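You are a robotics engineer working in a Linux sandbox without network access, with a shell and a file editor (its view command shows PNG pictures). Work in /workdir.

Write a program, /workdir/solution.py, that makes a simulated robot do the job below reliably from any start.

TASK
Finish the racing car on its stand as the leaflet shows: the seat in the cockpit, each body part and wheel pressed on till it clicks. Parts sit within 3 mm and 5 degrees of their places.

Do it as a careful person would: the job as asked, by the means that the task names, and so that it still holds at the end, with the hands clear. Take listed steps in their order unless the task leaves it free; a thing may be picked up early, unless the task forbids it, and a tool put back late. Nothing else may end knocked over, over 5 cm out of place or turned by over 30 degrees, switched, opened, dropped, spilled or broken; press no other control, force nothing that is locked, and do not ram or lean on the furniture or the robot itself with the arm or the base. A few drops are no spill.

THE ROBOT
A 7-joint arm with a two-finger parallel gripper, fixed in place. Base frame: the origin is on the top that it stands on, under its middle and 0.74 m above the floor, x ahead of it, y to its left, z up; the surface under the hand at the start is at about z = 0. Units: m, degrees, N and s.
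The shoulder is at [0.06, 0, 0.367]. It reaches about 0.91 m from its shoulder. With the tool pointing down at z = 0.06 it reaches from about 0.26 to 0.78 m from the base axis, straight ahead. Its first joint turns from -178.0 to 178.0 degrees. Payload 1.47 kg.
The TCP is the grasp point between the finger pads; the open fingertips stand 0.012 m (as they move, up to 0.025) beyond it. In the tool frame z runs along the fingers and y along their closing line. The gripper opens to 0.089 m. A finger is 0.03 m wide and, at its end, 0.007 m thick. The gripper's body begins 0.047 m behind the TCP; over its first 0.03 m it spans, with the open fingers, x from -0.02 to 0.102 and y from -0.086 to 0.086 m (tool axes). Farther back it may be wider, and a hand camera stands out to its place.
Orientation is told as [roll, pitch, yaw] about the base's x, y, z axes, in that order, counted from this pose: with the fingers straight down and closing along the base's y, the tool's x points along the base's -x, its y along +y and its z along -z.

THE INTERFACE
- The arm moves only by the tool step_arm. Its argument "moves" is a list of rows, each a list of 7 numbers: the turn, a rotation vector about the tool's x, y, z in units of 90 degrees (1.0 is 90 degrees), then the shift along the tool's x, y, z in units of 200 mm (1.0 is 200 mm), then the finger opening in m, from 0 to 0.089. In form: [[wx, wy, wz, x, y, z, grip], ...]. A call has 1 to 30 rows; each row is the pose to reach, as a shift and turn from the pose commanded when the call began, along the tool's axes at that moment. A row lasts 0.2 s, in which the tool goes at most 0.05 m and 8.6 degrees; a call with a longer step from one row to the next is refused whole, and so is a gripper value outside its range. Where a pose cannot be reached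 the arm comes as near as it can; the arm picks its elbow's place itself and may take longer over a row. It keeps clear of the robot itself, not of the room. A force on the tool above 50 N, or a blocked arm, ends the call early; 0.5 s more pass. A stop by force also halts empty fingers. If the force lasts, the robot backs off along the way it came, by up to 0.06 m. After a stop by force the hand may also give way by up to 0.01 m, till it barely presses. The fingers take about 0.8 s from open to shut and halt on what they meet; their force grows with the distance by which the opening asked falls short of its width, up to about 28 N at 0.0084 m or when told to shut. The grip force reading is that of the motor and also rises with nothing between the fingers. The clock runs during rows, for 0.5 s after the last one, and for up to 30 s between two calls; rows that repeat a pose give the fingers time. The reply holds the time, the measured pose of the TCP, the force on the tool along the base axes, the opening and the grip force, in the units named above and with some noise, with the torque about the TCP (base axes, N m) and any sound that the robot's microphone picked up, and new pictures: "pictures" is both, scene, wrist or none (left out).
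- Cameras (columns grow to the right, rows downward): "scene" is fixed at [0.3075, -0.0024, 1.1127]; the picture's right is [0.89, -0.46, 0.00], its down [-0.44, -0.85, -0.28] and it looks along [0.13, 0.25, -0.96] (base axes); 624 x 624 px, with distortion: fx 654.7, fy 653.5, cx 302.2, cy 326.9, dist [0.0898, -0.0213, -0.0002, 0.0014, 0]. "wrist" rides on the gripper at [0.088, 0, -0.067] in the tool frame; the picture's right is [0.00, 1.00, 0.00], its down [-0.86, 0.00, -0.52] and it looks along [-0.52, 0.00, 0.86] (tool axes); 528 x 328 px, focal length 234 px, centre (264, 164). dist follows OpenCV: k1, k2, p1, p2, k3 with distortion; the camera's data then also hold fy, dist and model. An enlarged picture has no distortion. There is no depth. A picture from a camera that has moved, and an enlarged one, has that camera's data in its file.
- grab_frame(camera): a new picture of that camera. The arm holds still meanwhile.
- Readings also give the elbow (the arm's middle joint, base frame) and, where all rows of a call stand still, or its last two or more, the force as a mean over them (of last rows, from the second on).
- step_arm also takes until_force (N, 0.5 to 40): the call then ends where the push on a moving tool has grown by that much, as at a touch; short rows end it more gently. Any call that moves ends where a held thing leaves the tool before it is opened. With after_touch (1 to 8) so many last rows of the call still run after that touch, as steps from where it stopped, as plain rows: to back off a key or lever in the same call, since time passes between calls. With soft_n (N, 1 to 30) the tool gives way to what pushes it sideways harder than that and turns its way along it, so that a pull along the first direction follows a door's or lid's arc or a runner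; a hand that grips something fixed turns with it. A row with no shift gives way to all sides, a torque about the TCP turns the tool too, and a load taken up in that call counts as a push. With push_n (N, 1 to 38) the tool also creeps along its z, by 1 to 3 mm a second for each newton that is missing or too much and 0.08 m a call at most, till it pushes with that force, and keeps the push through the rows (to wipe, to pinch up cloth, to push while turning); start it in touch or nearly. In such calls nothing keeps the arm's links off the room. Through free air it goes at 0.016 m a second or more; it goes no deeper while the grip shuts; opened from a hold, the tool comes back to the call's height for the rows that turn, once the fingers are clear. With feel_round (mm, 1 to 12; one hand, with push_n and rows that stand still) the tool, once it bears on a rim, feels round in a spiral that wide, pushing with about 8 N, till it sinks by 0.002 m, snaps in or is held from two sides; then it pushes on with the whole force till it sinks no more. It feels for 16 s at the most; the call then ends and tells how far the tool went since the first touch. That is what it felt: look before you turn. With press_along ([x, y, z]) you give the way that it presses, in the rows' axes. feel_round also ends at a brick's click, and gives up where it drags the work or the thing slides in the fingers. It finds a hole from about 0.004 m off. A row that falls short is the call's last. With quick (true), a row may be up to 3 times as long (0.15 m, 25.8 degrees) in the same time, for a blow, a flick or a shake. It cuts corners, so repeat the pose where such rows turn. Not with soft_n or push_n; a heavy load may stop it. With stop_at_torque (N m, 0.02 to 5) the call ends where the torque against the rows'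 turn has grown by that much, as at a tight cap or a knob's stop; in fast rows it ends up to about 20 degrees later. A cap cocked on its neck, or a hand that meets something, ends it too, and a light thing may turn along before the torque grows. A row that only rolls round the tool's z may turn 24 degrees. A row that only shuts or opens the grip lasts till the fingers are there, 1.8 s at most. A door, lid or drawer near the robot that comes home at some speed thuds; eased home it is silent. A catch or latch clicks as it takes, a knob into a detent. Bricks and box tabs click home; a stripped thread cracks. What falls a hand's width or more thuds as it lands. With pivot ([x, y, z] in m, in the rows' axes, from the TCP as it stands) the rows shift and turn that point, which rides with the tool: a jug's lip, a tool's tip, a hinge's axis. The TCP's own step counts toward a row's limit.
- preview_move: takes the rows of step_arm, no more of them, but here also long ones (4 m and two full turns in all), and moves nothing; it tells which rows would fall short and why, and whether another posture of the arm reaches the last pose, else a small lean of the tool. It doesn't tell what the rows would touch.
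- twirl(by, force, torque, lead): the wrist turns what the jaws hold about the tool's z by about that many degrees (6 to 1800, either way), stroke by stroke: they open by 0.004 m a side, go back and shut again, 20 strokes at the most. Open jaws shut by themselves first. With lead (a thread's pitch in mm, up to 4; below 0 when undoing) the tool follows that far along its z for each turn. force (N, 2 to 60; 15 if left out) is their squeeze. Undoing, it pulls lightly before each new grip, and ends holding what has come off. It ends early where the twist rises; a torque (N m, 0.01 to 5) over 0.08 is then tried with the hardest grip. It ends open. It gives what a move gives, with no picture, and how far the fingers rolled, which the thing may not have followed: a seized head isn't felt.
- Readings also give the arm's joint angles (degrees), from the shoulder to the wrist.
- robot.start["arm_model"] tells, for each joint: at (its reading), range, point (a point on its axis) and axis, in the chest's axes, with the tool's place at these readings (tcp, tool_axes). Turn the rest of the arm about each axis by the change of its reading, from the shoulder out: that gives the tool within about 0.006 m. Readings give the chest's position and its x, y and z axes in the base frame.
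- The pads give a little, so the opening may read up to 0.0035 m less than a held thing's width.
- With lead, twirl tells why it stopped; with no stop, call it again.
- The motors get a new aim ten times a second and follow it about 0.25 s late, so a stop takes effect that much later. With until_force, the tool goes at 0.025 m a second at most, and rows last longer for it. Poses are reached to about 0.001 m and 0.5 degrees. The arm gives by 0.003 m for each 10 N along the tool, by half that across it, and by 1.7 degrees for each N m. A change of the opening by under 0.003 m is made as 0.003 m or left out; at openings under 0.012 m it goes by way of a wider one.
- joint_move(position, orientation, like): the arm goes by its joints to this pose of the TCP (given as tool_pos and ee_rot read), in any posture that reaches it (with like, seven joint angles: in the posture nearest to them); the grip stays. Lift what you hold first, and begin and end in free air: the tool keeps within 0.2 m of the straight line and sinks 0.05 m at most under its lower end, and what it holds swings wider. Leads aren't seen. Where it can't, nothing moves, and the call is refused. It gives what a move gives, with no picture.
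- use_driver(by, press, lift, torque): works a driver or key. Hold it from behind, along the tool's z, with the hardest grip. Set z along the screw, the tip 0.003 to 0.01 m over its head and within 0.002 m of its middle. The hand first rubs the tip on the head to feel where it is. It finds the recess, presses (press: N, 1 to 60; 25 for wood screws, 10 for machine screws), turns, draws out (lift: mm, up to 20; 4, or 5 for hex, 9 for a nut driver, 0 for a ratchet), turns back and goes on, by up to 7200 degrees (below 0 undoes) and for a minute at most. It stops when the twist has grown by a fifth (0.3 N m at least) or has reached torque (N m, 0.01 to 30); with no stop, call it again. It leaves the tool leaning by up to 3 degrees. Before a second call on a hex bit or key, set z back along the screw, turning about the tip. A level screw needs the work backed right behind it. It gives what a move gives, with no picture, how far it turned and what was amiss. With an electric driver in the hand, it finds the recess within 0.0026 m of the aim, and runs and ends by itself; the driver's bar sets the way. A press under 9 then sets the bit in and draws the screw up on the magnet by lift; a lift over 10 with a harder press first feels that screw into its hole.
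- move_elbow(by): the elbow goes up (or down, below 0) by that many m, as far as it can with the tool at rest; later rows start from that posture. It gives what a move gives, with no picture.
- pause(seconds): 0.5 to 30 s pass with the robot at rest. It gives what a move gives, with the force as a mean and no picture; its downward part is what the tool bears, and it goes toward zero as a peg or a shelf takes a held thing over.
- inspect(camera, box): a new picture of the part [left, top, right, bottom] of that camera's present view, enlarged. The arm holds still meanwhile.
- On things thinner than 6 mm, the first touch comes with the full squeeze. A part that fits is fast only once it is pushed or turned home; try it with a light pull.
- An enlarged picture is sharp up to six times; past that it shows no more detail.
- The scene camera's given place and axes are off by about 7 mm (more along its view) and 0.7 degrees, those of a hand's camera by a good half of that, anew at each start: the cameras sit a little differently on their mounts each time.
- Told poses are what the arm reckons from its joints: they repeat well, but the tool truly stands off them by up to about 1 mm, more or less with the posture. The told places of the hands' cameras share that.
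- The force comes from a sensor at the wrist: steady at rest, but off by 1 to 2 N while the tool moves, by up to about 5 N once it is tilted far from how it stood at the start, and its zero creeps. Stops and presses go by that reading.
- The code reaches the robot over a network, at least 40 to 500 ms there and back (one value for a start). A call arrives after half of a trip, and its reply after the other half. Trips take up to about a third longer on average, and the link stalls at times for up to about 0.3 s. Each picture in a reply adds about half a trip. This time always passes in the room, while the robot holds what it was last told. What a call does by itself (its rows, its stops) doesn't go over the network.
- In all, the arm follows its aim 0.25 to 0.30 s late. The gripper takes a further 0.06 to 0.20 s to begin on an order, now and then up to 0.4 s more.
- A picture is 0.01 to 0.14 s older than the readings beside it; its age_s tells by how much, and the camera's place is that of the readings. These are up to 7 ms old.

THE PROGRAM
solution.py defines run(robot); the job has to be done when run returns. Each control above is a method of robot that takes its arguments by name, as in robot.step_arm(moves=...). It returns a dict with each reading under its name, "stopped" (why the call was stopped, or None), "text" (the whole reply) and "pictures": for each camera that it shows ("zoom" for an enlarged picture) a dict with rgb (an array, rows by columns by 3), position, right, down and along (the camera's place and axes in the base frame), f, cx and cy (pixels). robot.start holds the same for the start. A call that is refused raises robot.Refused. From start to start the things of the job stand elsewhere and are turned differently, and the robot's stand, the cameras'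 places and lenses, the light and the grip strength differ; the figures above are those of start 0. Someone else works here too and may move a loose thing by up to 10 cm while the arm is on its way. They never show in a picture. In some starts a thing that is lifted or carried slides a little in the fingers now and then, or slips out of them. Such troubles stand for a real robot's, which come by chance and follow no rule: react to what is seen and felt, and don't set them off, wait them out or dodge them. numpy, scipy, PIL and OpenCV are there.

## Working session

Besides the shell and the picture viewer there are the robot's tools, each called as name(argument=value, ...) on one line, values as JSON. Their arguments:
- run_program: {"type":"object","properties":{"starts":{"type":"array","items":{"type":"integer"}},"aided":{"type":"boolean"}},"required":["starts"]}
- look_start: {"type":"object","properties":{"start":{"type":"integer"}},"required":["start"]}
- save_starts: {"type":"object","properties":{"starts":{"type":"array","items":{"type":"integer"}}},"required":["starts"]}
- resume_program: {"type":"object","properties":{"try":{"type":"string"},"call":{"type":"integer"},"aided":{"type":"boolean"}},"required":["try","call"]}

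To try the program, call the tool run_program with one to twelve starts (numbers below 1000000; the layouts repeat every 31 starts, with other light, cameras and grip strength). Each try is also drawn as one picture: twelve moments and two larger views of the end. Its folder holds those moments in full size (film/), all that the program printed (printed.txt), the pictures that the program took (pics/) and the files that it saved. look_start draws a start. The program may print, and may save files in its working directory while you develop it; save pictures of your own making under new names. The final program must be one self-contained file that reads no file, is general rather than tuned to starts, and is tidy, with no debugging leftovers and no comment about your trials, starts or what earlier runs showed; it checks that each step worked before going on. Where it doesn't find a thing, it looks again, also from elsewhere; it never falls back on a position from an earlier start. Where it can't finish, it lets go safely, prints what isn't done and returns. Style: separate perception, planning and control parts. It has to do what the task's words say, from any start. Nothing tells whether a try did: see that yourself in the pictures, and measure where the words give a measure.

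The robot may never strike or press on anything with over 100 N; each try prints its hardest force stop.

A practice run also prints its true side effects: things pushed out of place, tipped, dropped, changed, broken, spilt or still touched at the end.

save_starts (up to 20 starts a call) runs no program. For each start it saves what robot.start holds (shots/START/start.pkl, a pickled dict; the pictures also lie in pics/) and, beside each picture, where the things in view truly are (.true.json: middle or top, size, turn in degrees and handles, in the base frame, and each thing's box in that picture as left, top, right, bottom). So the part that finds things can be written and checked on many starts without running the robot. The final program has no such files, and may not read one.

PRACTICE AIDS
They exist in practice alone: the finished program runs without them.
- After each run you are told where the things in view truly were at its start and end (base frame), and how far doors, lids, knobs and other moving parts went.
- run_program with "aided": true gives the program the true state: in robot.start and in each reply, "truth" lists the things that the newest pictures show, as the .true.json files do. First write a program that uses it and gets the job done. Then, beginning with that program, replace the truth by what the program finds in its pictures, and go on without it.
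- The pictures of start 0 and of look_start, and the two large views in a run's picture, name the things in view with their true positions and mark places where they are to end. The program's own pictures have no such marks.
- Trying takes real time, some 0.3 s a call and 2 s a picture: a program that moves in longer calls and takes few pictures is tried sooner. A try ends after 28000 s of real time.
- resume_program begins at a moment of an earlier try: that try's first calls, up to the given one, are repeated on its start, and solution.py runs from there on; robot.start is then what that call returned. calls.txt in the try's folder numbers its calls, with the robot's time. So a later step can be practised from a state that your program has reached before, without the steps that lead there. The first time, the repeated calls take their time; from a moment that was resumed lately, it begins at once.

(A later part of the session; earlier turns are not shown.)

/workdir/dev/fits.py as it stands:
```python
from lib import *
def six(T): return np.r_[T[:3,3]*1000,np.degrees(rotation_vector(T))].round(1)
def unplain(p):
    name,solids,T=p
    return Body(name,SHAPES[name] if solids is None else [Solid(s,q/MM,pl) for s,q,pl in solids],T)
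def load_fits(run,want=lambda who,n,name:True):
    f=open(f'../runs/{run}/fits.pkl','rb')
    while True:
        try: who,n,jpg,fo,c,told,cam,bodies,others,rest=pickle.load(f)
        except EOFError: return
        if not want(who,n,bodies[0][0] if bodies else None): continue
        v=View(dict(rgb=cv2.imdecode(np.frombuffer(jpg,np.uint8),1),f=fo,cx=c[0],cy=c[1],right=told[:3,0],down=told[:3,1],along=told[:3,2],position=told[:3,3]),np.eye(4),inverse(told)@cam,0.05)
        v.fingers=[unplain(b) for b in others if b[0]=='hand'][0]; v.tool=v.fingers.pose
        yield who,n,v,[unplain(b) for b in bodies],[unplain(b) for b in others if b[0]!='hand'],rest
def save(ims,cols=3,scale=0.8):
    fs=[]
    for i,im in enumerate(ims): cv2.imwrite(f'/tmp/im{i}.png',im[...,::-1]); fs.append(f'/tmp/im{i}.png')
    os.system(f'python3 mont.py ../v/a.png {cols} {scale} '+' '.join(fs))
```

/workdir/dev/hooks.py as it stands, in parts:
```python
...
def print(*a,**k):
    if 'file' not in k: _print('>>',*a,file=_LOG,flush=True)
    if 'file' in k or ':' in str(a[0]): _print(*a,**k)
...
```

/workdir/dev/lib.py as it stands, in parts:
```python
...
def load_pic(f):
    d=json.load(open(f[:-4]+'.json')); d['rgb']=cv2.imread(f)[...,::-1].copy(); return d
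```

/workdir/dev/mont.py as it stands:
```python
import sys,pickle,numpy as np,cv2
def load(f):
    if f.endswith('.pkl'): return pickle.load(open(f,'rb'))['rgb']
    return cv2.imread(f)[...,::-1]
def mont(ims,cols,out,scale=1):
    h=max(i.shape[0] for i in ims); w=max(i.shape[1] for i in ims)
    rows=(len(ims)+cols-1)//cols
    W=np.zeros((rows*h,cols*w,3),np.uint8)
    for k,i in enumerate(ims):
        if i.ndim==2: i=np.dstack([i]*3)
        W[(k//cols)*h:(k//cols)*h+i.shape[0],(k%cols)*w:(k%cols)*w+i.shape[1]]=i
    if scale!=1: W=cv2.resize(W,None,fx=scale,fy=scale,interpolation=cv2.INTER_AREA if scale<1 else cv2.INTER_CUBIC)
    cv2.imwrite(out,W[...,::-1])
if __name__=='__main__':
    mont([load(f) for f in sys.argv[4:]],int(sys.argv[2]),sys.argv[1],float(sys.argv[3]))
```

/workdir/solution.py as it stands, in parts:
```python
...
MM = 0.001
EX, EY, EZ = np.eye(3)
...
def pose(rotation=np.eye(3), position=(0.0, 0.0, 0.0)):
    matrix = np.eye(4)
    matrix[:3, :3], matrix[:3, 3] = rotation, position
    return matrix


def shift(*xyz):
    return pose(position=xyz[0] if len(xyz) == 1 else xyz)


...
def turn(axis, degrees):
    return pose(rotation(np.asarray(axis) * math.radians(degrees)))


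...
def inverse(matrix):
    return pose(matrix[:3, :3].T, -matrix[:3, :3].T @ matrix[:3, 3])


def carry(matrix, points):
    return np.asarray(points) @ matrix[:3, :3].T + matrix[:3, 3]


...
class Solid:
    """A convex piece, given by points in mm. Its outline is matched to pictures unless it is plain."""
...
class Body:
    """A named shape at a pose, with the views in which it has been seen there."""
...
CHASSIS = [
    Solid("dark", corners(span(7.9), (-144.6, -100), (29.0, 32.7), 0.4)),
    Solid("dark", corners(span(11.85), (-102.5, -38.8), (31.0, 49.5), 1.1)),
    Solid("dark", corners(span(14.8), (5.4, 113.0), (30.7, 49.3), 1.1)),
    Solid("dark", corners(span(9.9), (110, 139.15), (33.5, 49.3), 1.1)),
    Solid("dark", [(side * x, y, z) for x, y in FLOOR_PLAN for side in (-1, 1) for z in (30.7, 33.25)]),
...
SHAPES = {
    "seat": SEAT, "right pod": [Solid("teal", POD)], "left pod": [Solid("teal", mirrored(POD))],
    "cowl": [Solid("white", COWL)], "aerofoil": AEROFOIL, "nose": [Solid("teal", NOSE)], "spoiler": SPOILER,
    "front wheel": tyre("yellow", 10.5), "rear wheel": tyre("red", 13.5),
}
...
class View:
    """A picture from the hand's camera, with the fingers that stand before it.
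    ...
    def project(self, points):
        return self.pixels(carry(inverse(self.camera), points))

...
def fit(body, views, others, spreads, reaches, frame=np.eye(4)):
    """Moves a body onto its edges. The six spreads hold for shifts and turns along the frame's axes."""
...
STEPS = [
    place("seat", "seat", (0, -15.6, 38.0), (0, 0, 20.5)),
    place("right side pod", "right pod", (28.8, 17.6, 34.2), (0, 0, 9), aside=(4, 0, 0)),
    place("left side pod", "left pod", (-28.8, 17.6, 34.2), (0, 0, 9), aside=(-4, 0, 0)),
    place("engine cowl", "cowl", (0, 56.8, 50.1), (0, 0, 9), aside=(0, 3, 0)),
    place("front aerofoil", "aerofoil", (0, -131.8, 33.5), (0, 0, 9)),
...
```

run_program(starts=[61,88,89,1003,2047,3511,4242,5150,6789,7777,8128,9001])

```text
start 61: the program ran to its end; ended at 716 s after 465 calls; force stops 0; side effects: none; picture: runs/082_start61/film.png
truly, at the start (base frame, m): racing seat middle [0.428, 0.095, 0.018], turned -88.0 degrees; front aerofoil middle [0.297, 0.326, 0.008], turned 98.0 degrees; nose cone middle [0.613, 0.125, 0.009], turned -165.0 degrees; left side pod middle [0.042, 0.366, 0.012], turned -73.0 degrees; right side pod middle [0.724, 0.11, 0.012], turned 41.0 degrees; engine cowl middle [0.206, 0.13, 0.018], turned 39.0 degrees; tail spoiler middle [0.475, 0.228, 0.021], turned -142.0 degrees; yellow-ringed slick tyre middle [0.206, 0.325, 0.024], turned 0.0 degrees; red-ringed slick tyre middle [0.13, 0.325, 0.024], turned 0.0 degrees; yellow-ringed slick tyre middle [0.534, 0.325, 0.024], turned 0.0 degrees; red-ringed slick tyre middle [0.61, 0.325, 0.024], turned 0.0 degrees
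truly, at the end (base frame, m): racing seat middle [0.37, 0.25, 0.056], turned 0.0 degrees; front aerofoil middle [0.37, 0.133, 0.041], turned 0.0 degrees; nose cone middle [0.37, 0.175, 0.059], turned 1.0 degrees; left side pod middle [0.342, 0.283, 0.046], turned 0.0 degrees; right side pod middle [0.399, 0.283, 0.046], turned 1.0 degrees; engine cowl middle [0.37, 0.322, 0.068], turned 1.0 degrees; tail spoiler middle [0.37, 0.392, 0.071], turned 0.0 degrees; yellow-ringed slick tyre middle [0.32, 0.183, 0.05], turned -90.0 degrees; red-ringed slick tyre middle [0.321, 0.359, 0.05], turned -90.0 degrees; yellow-ringed slick tyre middle [0.421, 0.183, 0.05], turned 96.0 degrees; red-ringed slick tyre middle [0.42, 0.359, 0.05], turned -90.0 degrees; car leaflet middle [0.397, 0.516, 0.133], turned -2.0 degrees
left rear wheel: it slipped out of the fingers
Done: the car is finished

start 88: the program ran to its end; ended at 733 s after 505 calls; force stops 0; side effects: none; picture: runs/082_start88/film.png
truly, at the start (base frame, m): racing seat middle [0.691, -0.006, 0.018], turned -2.0 degrees; front aerofoil middle [0.243, 0.146, 0.008], turned -9.0 degrees; nose cone middle [0.694, 0.217, 0.009], turned 104.0 degrees; left side pod middle [0.556, 0.152, 0.012], turned 124.0 degrees; right side pod middle [0.613, 0.065, 0.012], turned 178.0 degrees; engine cowl middle [0.339, 0.235, 0.018], turned 76.0 degrees; tail spoiler middle [0.575, 0.262, 0.021], turned -169.0 degrees; yellow-ringed slick tyre middle [0.306, 0.325, 0.024], turned 0.0 degrees; red-ringed slick tyre middle [0.23, 0.325, 0.024], turned 0.0 degrees; yellow-ringed slick tyre middle [0.634, 0.325, 0.024], turned 0.0 degrees; red-ringed slick tyre middle [0.71, 0.325, 0.024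], turned 0.0 degrees; car leaflet middle [0.434, 0.5, 0.133], turned 4.0 degrees
truly, at the end (base frame, m): racing seat middle [0.47, 0.25, 0.056], turned -1.0 degrees; front aerofoil middle [0.47, 0.133, 0.041], turned 0.0 degrees; nose cone middle [0.47, 0.175, 0.059], turned 0.0 degrees; left side pod middle [0.442, 0.283, 0.046], turned 0.0 degrees; right side pod middle [0.499, 0.283, 0.046], turned 0.0 degrees; engine cowl middle [0.47, 0.322, 0.068], turned 0.0 degrees; tail spoiler middle [0.47, 0.392, 0.071], turned 0.0 degrees; yellow-ringed slick tyre middle [0.42, 0.183, 0.05], turned -90.0 degrees; red-ringed slick tyre middle [0.421, 0.359, 0.05], turned -91.0 degrees; yellow-ringed slick tyre middle [0.521, 0.183, 0.05], turned 90.0 degrees; red-ringed slick tyre middle [0.52, 0.359, 0.05], turned -90.0 degrees; car leaflet middle [0.434, 0.5, 0.133], turned 4.0 degrees; gear spacer middle [0.048, 0.235, 0.004], turned 0.0 degrees
engine cowl: it slipped out of the fingers
nose cone: it slipped out of the fingers
nose cone: it slipped out of the fingers
right front wheel: it has shifted in the fingers
left front wheel: it slipped out of the fingers
Done: the car is finished

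start 89: the program ran to its end; ended at 559 s after 413 calls; force stops 0; side effects: none; picture: runs/082_start89/film.png
truly, at the start (base frame, m): racing seat middle [0.444, 0.144, 0.018], turned -155.0 degrees; front aerofoil middle [0.265, 0.094, 0.008], turned 57.0 degrees; nose cone middle [0.661, 0.108, 0.009], turned -47.0 degrees; left side pod middle [0.272, 0.289, 0.012], turned 114.0 degrees; right side pod middle [0.444, -0.001, 0.012], turned -51.0 degrees; engine cowl middle [0.221, 0.198, 0.018], turned 106.0 degrees; tail spoiler middle [0.575, -0.016, 0.021], turned 123.0 degrees; yellow-ringed slick tyre middle [0.206, 0.275, 0.024], turned 0.0 degrees; red-ringed slick tyre middle [0.13, 0.275, 0.024], turned 0.0 degrees; yellow-ringed slick tyre middle [0.534, 0.275, 0.024], turned 0.0 degrees; red-ringed slick tyre middle [0.61, 0.275, 0.024], turned 0.0 degrees
truly, at the end (base frame, m): racing seat middle [0.37, 0.199, 0.056], turned 0.0 degrees; front aerofoil middle [0.37, 0.083, 0.041], turned 0.0 degrees; nose cone middle [0.37, 0.125, 0.059], turned 0.0 degrees; left side pod middle [0.342, 0.233, 0.046], turned 0.0 degrees; right side pod middle [0.399, 0.233, 0.046], turned 0.0 degrees; engine cowl middle [0.37, 0.272, 0.068], turned 0.0 degrees; tail spoiler middle [0.37, 0.342, 0.071], turned 0.0 degrees; yellow-ringed slick tyre middle [0.32, 0.133, 0.05], turned 90.0 degrees; red-ringed slick tyre middle [0.321, 0.309, 0.05], turned -90.0 degrees; yellow-ringed slick tyre middle [0.421, 0.133, 0.05], turned 90.0 degrees; red-ringed slick tyre middle [0.42, 0.309, 0.05], turned 90.0 degrees; car leaflet middle [0.41, 0.481, 0.133], turned 1.0 degrees
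Done: the car is finished

start 1003: the program ran to its end; ended at 634 s after 416 calls; force stops 0; side effects: none; picture: runs/082_start1003/film.png
truly, at the start (base frame, m): racing seat middle [0.722, 0.39, 0.018], turned -114.0 degrees; front aerofoil middle [0.085, 0.273, 0.008], turned -77.0 degrees; nose cone middle [0.722, 0.273, 0.009], turned 173.0 degrees; left side pod middle [0.38, 0.124, 0.012], turned 107.0 degrees; right side pod middle [0.561, 0.122, 0.012], turned 100.0 degrees; engine cowl middle [0.203, 0.194, 0.018], turned -99.0 degrees; tail spoiler middle [0.641, 0.047, 0.021], turned 165.0 degrees; yellow-ringed slick tyre middle [0.256, 0.375, 0.024], turned 0.0 degrees; red-ringed slick tyre middle [0.18, 0.375, 0.024], turned 0.0 degrees; yellow-ringed slick tyre middle [0.584, 0.375, 0.024], turned 0.0 degrees; red-ringed slick tyre middle [0.66, 0.375, 0.024], turned 0.0 degrees; car leaflet middle [0.478, 0.573, 0.133], turned 1.0 degrees
truly, at the end (base frame, m): racing seat middle [0.42, 0.3, 0.056], turned 0.0 degrees; front aerofoil middle [0.42, 0.183, 0.041], turned -1.0 degrees; nose cone middle [0.42, 0.225, 0.059], turned 0.0 degrees; left side pod middle [0.392, 0.333, 0.046], turned 0.0 degrees; right side pod middle [0.449, 0.333, 0.046], turned 0.0 degrees; engine cowl middle [0.42, 0.372, 0.068], turned 0.0 degrees; tail spoiler middle [0.42, 0.442, 0.071], turned 0.0 degrees; yellow-ringed slick tyre middle [0.37, 0.233, 0.05], turned 90.0 degrees; red-ringed slick tyre middle [0.371, 0.409, 0.05], turned 90.0 degrees; yellow-ringed slick tyre middle [0.471, 0.233, 0.05], turned -90.0 degrees; red-ringed slick tyre middle [0.47, 0.409, 0.05], turned 90.0 degrees; car leaflet middle [0.478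, 0.573, 0.133], turned 1.0 degrees; gear spacer middle [-0.002, 0.285, 0.004], turned 0.0 degrees
nose cone: it has been moved
Done: the car is finished

start 2047: the program ran to its end; ended at 603 s after 443 calls; force stops 0; side effects: none; picture: runs/082_start2047/film.png
truly, at the start (base frame, m): racing seat middle [0.363, 0.058, 0.018], turned 165.0 degrees; front aerofoil middle [0.114, 0.524, 0.008], turned 120.0 degrees; nose cone middle [0.577, 0.252, 0.009], turned 10.0 degrees; left side pod middle [0.286, 0.301, 0.012], turned 142.0 degrees; right side pod middle [0.508, 0.271, 0.012], turned -119.0 degrees; engine cowl middle [0.513, 0.128, 0.018], turned -24.0 degrees; tail spoiler middle [0.744, 0.202, 0.021], turned 102.0 degrees; yellow-ringed slick tyre middle [0.256, 0.375, 0.024], turned 0.0 degrees; red-ringed slick tyre middle [0.18, 0.375, 0.024], turned 0.0 degrees; yellow-ringed slick tyre middle [0.584, 0.375, 0.024], turned 0.0 degrees; red-ringed slick tyre middle [0.66, 0.375, 0.024], turned 0.0 degrees; gear spacer middle [-0.002, 0.285, 0.004], turned 0.0 degrees; bearing bridge middle [-0.066, 0.365, 0.006], turned 0.0 degrees; car leaflet middle [0.47, 0.586, 0.133], turned 0.0 degrees
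truly, at the end (base frame, m): racing seat middle [0.42, 0.3, 0.056], turned 0.0 degrees; front aerofoil middle [0.42, 0.183, 0.041], turned 0.0 degrees; nose cone middle [0.42, 0.225, 0.059], turned 0.0 degrees; left side pod middle [0.392, 0.333, 0.046], turned 0.0 degrees; right side pod middle [0.449, 0.333, 0.046], turned 1.0 degrees; engine cowl middle [0.42, 0.372, 0.068], turned 0.0 degrees; tail spoiler middle [0.42, 0.442, 0.071], turned 0.0 degrees; yellow-ringed slick tyre middle [0.37, 0.233, 0.05], turned 90.0 degrees; red-ringed slick tyre middle [0.371, 0.409, 0.05], turned -90.0 degrees; yellow-ringed slick tyre middle [0.471, 0.233, 0.05], turned 90.0 degrees; red-ringed slick tyre middle [0.47, 0.409, 0.05], turned 90.0 degrees; car leaflet middle [0.47, 0.586, 0.133], turned 0.0 degrees
right rear wheel: it has turned in the fingers
left rear wheel: it has shifted in the fingers
Done: the car is finished

start 3511: the program ran to its end; ended at 729 s after 443 calls; force stops 0; side effects: none; picture: runs/082_start3511/film.png
truly, at the start (base frame, m): racing seat middle [0.528, 0.284, 0.018], turned 75.0 degrees; front aerofoil middle [0.462, 0.13, 0.008], turned 57.0 degrees; nose cone middle [0.527, 0.44, 0.009], turned 101.0 degrees; left side pod middle [0.203, 0.156, 0.012], turned 139.0 degrees; right side pod middle [0.447, 0.336, 0.012], turned 113.0 degrees; engine cowl middle [0.309, 0.027, 0.018], turned -64.0 degrees; tail spoiler middle [0.569, 0.068, 0.021], turned 30.0 degrees; yellow-ringed slick tyre middle [0.206, 0.375, 0.024], turned 0.0 degrees; red-ringed slick tyre middle [0.13, 0.375, 0.024], turned 0.0 degrees; yellow-ringed slick tyre middle [0.534, 0.375, 0.024], turned 0.0 degrees; red-ringed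 slick tyre middle [0.61, 0.375, 0.024], turned 0.0 degrees; car leaflet middle [0.38, 0.586, 0.133], turned 0.0 degrees
truly, at the end (base frame, m): racing seat middle [0.37, 0.3, 0.056], turned 0.0 degrees; front aerofoil middle [0.37, 0.183, 0.041], turned 0.0 degrees; nose cone middle [0.37, 0.225, 0.059], turned 0.0 degrees; left side pod middle [0.342, 0.333, 0.046], turned 0.0 degrees; right side pod middle [0.398, 0.333, 0.046], turned 0.0 degrees; engine cowl middle [0.37, 0.372, 0.068], turned 0.0 degrees; tail spoiler middle [0.37, 0.442, 0.071], turned 0.0 degrees; yellow-ringed slick tyre middle [0.32, 0.233, 0.05], turned -91.0 degrees; red-ringed slick tyre middle [0.321, 0.409, 0.05], turned 90.0 degrees; yellow-ringed slick tyre middle [0.421, 0.233, 0.05], turned 90.0 degrees; red-ringed slick tyre middle [0.42, 0.409, 0.05], turned -90.0 degrees; car leaflet middle [0.38, 0.586, 0.133], turned 0.0 degrees
right side pod: it has been moved
Done: the car is finished

start 4242: the program ran to its end; ended at 535 s after 386 calls; force stops 1, the hardest at 50 N; side effects: none; picture: runs/082_start4242/film.png
truly, at the start (base frame, m): racing seat middle [0.691, -0.006, 0.018], turned -2.0 degrees; front aerofoil middle [0.243, 0.146, 0.008], turned -9.0 degrees; nose cone middle [0.694, 0.217, 0.009], turned 104.0 degrees; left side pod middle [0.556, 0.152, 0.012], turned 124.0 degrees; right side pod middle [0.613, 0.065, 0.012], turned 178.0 degrees; engine cowl middle [0.339, 0.235, 0.018], turned 76.0 degrees; tail spoiler middle [0.575, 0.262, 0.021], turned -169.0 degrees; yellow-ringed slick tyre middle [0.306, 0.325, 0.024], turned 0.0 degrees; yellow-ringed slick tyre middle [0.634, 0.325, 0.024], turned 0.0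 degrees; red-ringed slick tyre middle [0.71, 0.325, 0.024], turned 0.0 degrees
truly, at the end (base frame, m): racing seat middle [0.47, 0.25, 0.056], turned 0.0 degrees; front aerofoil middle [0.47, 0.133, 0.041], turned -1.0 degrees; nose cone middle [0.47, 0.175, 0.059], turned 0.0 degrees; left side pod middle [0.442, 0.283, 0.046], turned 0.0 degrees; right side pod middle [0.499, 0.283, 0.046], turned 0.0 degrees; engine cowl middle [0.47, 0.322, 0.068], turned 0.0 degrees; tail spoiler middle [0.47, 0.392, 0.071], turned 0.0 degrees; yellow-ringed slick tyre middle [0.42, 0.183, 0.05], turned -90.0 degrees; red-ringed slick tyre middle [0.421, 0.359, 0.05], turned 90.0 degrees; yellow-ringed slick tyre middle [0.521, 0.183, 0.05], turned 90.0 degrees; red-ringed slick tyre middle [0.52, 0.359, 0.05], turned -90.0 degrees; car leaflet middle [0.434, 0.5, 0.133], turned 4.0 degrees
Done: the car is finished

start 5150: the program ran to its end; ended at 656 s after 403 calls; force stops 0; side effects: none; picture: runs/082_start5150/film.png
truly, at the start (base frame, m): racing seat middle [0.75, 0.161, 0.018], turned -43.0 degrees; front aerofoil middle [0.324, 0.204, 0.008], turned 60.0 degrees; nose cone middle [0.654, -0.007, 0.009], turned 24.0 degrees; left side pod middle [0.421, 0.171, 0.012], turned 125.0 degrees; right side pod middle [0.56, 0.147, 0.012], turned 89.0 degrees; engine cowl middle [0.498, 0.38, 0.018], turned 152.0 degrees; tail spoiler middle [0.659, 0.303, 0.021], turned 148.0 degrees; yellow-ringed slick tyre middle [0.256, 0.375, 0.024], turned 0.0 degrees; red-ringed slick tyre middle [0.18, 0.375, 0.024], turned 0.0 degrees; yellow-ringed slick tyre middle [0.584, 0.375, 0.024], turned 0.0 degrees; red-ringed slick tyre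 middle [0.66, 0.375, 0.024], turned 0.0 degrees
truly, at the end (base frame, m): racing seat middle [0.42, 0.3, 0.056], turned 0.0 degrees; front aerofoil middle [0.42, 0.183, 0.041], turned 0.0 degrees; nose cone middle [0.42, 0.225, 0.059], turned 0.0 degrees; left side pod middle [0.392, 0.333, 0.046], turned 0.0 degrees; right side pod middle [0.449, 0.333, 0.046], turned 0.0 degrees; engine cowl middle [0.42, 0.372, 0.068], turned 0.0 degrees; tail spoiler middle [0.42, 0.442, 0.071], turned 0.0 degrees; yellow-ringed slick tyre middle [0.37, 0.233, 0.05], turned -90.0 degrees; red-ringed slick tyre middle [0.371, 0.409, 0.05], turned -90.0 degrees; yellow-ringed slick tyre middle [0.471, 0.233, 0.05], turned 90.0 degrees; red-ringed slick tyre middle [0.47, 0.409, 0.05], turned -90.0 degrees; car leaflet middle [0.328, 0.575, 0.133], turned 1.0 degrees; gear spacer middle [-0.002, 0.285, 0.004], turned 0.0 degrees
Done: the car is finished

start 6789: the program ran to its end; ended at 709 s after 402 calls; force stops 1, the hardest at 50 N; side effects: none; picture: runs/082_start6789/film.png
truly, at the start (base frame, m): racing seat middle [0.282, 0.227, 0.018], turned 159.0 degrees; front aerofoil middle [0.491, 0.178, 0.008], turned 61.0 degrees; nose cone middle [0.704, 0.427, 0.009], turned 97.0 degrees; left side pod middle [0.39, 0.102, 0.012], turned 136.0 degrees; right side pod middle [0.493, 0.023, 0.012], turned -93.0 degrees; engine cowl middle [0.056, 0.424, 0.018], turned 122.0 degrees; tail spoiler middle [0.609, 0.129, 0.021], turned -121.0 degrees; yellow-ringed slick tyre middle [0.206, 0.325, 0.024], turned 0.0 degrees; red-ringed slick tyre middle [0.13, 0.325, 0.024], turned 0.0 degrees; yellow-ringed slick tyre middle [0.534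, 0.325, 0.024], turned 0.0 degrees; red-ringed slick tyre middle [0.61, 0.325, 0.024], turned 0.0 degrees; car leaflet middle [0.419, 0.538, 0.133], turned -1.0 degrees
truly, at the end (base frame, m): racing seat middle [0.37, 0.25, 0.056], turned 0.0 degrees; front aerofoil middle [0.37, 0.133, 0.041], turned 0.0 degrees; nose cone middle [0.37, 0.175, 0.059], turned 0.0 degrees; left side pod middle [0.342, 0.283, 0.046], turned 0.0 degrees; right side pod middle [0.399, 0.283, 0.046], turned 0.0 degrees; engine cowl middle [0.37, 0.322, 0.068], turned 0.0 degrees; tail spoiler middle [0.37, 0.392, 0.071], turned 0.0 degrees; yellow-ringed slick tyre middle [0.32, 0.183, 0.05], turned -90.0 degrees; red-ringed slick tyre middle [0.321, 0.359, 0.05], turned -90.0 degrees; yellow-ringed slick tyre middle [0.421, 0.183, 0.05], turned 90.0 degrees; red-ringed slick tyre middle [0.42, 0.359, 0.05], turned -90.0 degrees; car leaflet middle [0.419, 0.538, 0.133], turned -1.0 degrees
Done: the car is finished

start 7777: the program ran to its end; ended at 604 s after 396 calls; force stops 0; side effects: none; picture: runs/082_start7777/film.png
truly, at the start (base frame, m): racing seat middle [0.444, 0.144, 0.018], turned -155.0 degrees; front aerofoil middle [0.265, 0.094, 0.008], turned 57.0 degrees; nose cone middle [0.661, 0.108, 0.009], turned -47.0 degrees; left side pod middle [0.272, 0.289, 0.012], turned 114.0 degrees; right side pod middle [0.444, -0.001, 0.012], turned -51.0 degrees; engine cowl middle [0.221, 0.198, 0.018], turned 106.0 degrees; tail spoiler middle [0.575, -0.016, 0.021], turned 123.0 degrees; yellow-ringed slick tyre middle [0.206, 0.275, 0.024], turned 0.0 degrees; red-ringed slick tyre middle [0.13, 0.275, 0.024], turned 0.0 degrees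; yellow-ringed slick tyre middle [0.534, 0.275, 0.024], turned 0.0 degrees; red-ringed slick tyre middle [0.61, 0.275, 0.024], turned 0.0 degrees; car leaflet middle [0.41, 0.481, 0.133], turned 1.0 degrees
truly, at the end (base frame, m): racing seat middle [0.37, 0.2, 0.056], turned 0.0 degrees; front aerofoil middle [0.37, 0.083, 0.041], turned -1.0 degrees; nose cone middle [0.37, 0.125, 0.059], turned 0.0 degrees; left side pod middle [0.342, 0.233, 0.046], turned 0.0 degrees; right side pod middle [0.399, 0.233, 0.046], turned 0.0 degrees; engine cowl middle [0.37, 0.272, 0.068], turned 0.0 degrees; tail spoiler middle [0.37, 0.342, 0.071], turned 0.0 degrees; yellow-ringed slick tyre middle [0.32, 0.133, 0.05], turned 90.0 degrees; red-ringed slick tyre middle [0.321, 0.309, 0.05], turned -90.0 degrees; yellow-ringed slick tyre middle [0.421, 0.133, 0.05], turned 90.0 degrees; red-ringed slick tyre middle [0.42, 0.309, 0.05], turned 90.0 degrees; car leaflet middle [0.41, 0.481, 0.133], turned 1.0 degrees
Done: the car is finished

start 8128: the program ran to its end; ended at 660 s after 453 calls; force stops 0; side effects: none; picture: runs/082_start8128/film.png
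truly, at the start (base frame, m): racing seat middle [0.708, 0.329, 0.018], turned 36.0 degrees; front aerofoil middle [0.323, 0.038, 0.008], turned -57.0 degrees; nose cone middle [0.749, 0.204, 0.009], turned 27.0 degrees; left side pod middle [0.256, 0.208, 0.012], turned -88.0 degrees; right side pod middle [0.615, 0.292, 0.012], turned -171.0 degrees; engine cowl middle [0.417, 0.149, 0.018], turned -81.0 degrees; tail spoiler middle [0.518, 0.266, 0.021], turned -62.0 degrees; yellow-ringed slick tyre middle [0.206, 0.375, 0.024], turned 0.0 degrees; red-ringed slick tyre middle [0.13, 0.375, 0.024], turned 0.0 degrees; yellow-ringed slick tyre middle [0.534, 0.375, 0.024], turned 0.0 degrees; red-ringed slick tyre middle [0.61, 0.375, 0.024], turned 0.0 degrees
truly, at the end (base frame, m): racing seat middle [0.37, 0.3, 0.056], turned 0.0 degrees; front aerofoil middle [0.37, 0.183, 0.041], turned -1.0 degrees; nose cone middle [0.37, 0.225, 0.059], turned 0.0 degrees; left side pod middle [0.342, 0.333, 0.046], turned -1.0 degrees; right side pod middle [0.399, 0.333, 0.046], turned 0.0 degrees; engine cowl middle [0.37, 0.372, 0.068], turned -1.0 degrees; tail spoiler middle [0.37, 0.442, 0.071], turned 0.0 degrees; yellow-ringed slick tyre middle [0.32, 0.233, 0.05], turned 90.0 degrees; red-ringed slick tyre middle [0.321, 0.409, 0.05], turned 91.0 degrees; yellow-ringed slick tyre middle [0.421, 0.233, 0.05], turned -90.0 degrees; red-ringed slick tyre middle [0.42, 0.409, 0.05], turned 90.0 degrees; car leaflet middle [0.364, 0.554, 0.133], turned -3.0 degrees
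right side pod: it has been moved
Done: the car is finished

start 9001: the program ran to its end; ended at 774 s after 449 calls; force stops 0; side effects: none; picture: runs/082_start9001/film.png
truly, at the start (base frame, m): racing seat middle [0.722, 0.39, 0.018], turned -114.0 degrees; front aerofoil middle [0.085, 0.273, 0.008], turned -77.0 degrees; nose cone middle [0.722, 0.273, 0.009], turned 173.0 degrees; left side pod middle [0.38, 0.124, 0.012], turned 107.0 degrees; right side pod middle [0.561, 0.122, 0.012], turned 100.0 degrees; engine cowl middle [0.203, 0.194, 0.018], turned -99.0 degrees; tail spoiler middle [0.641, 0.047, 0.021], turned 165.0 degrees; yellow-ringed slick tyre middle [0.256, 0.375, 0.024], turned 0.0 degrees; red-ringed slick tyre middle [0.18, 0.375, 0.024], turned 0.0 degrees; yellow-ringed slick tyre middle [0.584, 0.375, 0.024], turned 0.0 degrees; red-ringed slick tyre middle [0.66, 0.375, 0.024], turned 0.0 degrees; car leaflet middle [0.478, 0.573, 0.133], turned 1.0 degrees; bearing bridge middle [-0.066, 0.365, 0.006], turned 0.0 degrees
truly, at the end (base frame, m): racing seat middle [0.42, 0.299, 0.056], turned 0.0 degrees; front aerofoil middle [0.42, 0.183, 0.041], turned 0.0 degrees; nose cone middle [0.42, 0.225, 0.059], turned 0.0 degrees; left side pod middle [0.392, 0.333, 0.046], turned 0.0 degrees; right side pod middle [0.449, 0.333, 0.046], turned 0.0 degrees; engine cowl middle [0.42, 0.372, 0.068], turned 0.0 degrees; tail spoiler middle [0.42, 0.442, 0.071], turned 1.0 degrees; yellow-ringed slick tyre middle [0.37, 0.233, 0.05], turned -90.0 degrees; red-ringed slick tyre middle [0.371, 0.409, 0.05], turned -90.0 degrees; yellow-ringed slick tyre middle [0.471, 0.233, 0.05], turned -90.0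 degrees; red-ringed slick tyre middle [0.47, 0.409, 0.05], turned -90.0 degrees; car leaflet middle [0.478, 0.573, 0.133], turned 1.0 degrees
tail spoiler: it slipped out of the fingers
Done: the car is finished
```

```bash
cd /workdir; cp solution.py dev/solution_v6d.py; cd dev; cat > t_wheels.py <<'EOF'
# t_wheels.py RUN X Y YAW: axis error of each wheel, from the last close-up that shows it free on its axle
from fits import *
def car_with(n,T):
    solids=list(CHASSIS)
    for w in STEPS[:n]: solids+=[Solid(s.stuff,carry(w.pose,s.points)/MM,s.plain) for s in SHAPES[w.part]]
    return Body('car',solids,T)
run=sys.argv[1]; T=shift(float(sys.argv[2]),float(sys.argv[3]),0)@turn(EZ,float(sys.argv[4]))
files=sorted(glob.glob(f'../runs/{run}/pics/*_zoom.png'))
for k in map(int,sys.argv[5:]):
    w=STEPS[k]; spot=(T@w.pose)[:3,3]; best=None
    for f in files:
        p=load_pic(f); v=View(p,shift(0,0,1),np.eye(4),0.089); d=np.linalg.norm(v.camera[:3,3]-spot)
        if 0.15<d<0.22 and np.linalg.norm(v.project(spot[None])[0]-v.size/2)<30: best=f,v
    f,v=best
    full,s0=fit(car_with(k+1,T),[v],[],[0.005]*3+[0.01]*3,(0.008,0.005,0.003,0.0015,0.001))
    wheel=Body(w.part,SHAPES[w.part],full.pose@w.pose)
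    car,s1=fit(car_with(k,full.pose),[v],[wheel],[0.002]*3+[0.005]*3,(0.002,0.001,0.001))
    b,s2=fit(wheel,[v],[car],[0.002]*3+[0.15]*3,(0.005,0.003,0.0015,0.001,0.001)); rel=inverse(car.pose@w.pose)@b.pose
    print(w.title,f[-12:],round(s1,2),round(s2,2),'offset mm',rel[:3,3]*1000,'axis off deg',np.degrees(np.arccos(abs(rel[0,0]))).round(2))
EOF
timeout 200 python3 t_wheels.py 082_start61 0.37 0.265 0 7
```

```text
right front wheel 346_zoom.png 0.82 0.91 offset mm [-0.116 -0.073  0.332] axis off deg 0.41
```

```bash
cd /workdir; cmp solution.py dev/solution_v6d.py && echo same; wc -l solution.py; python3 -m py_compile solution.py && echo compiles; grep -n "open(\|truth\|pickle\|imwrite\|np.save\|np.load" solution.py | head; ls runs | tail -5
```

```text
same
2188 solution.py
compiles
1411:def draws_into_open(part, things):
1553:        draws = draws_into_open(part, things)
082_start7777
082_start8128
082_start88
082_start89
082_start9001
```

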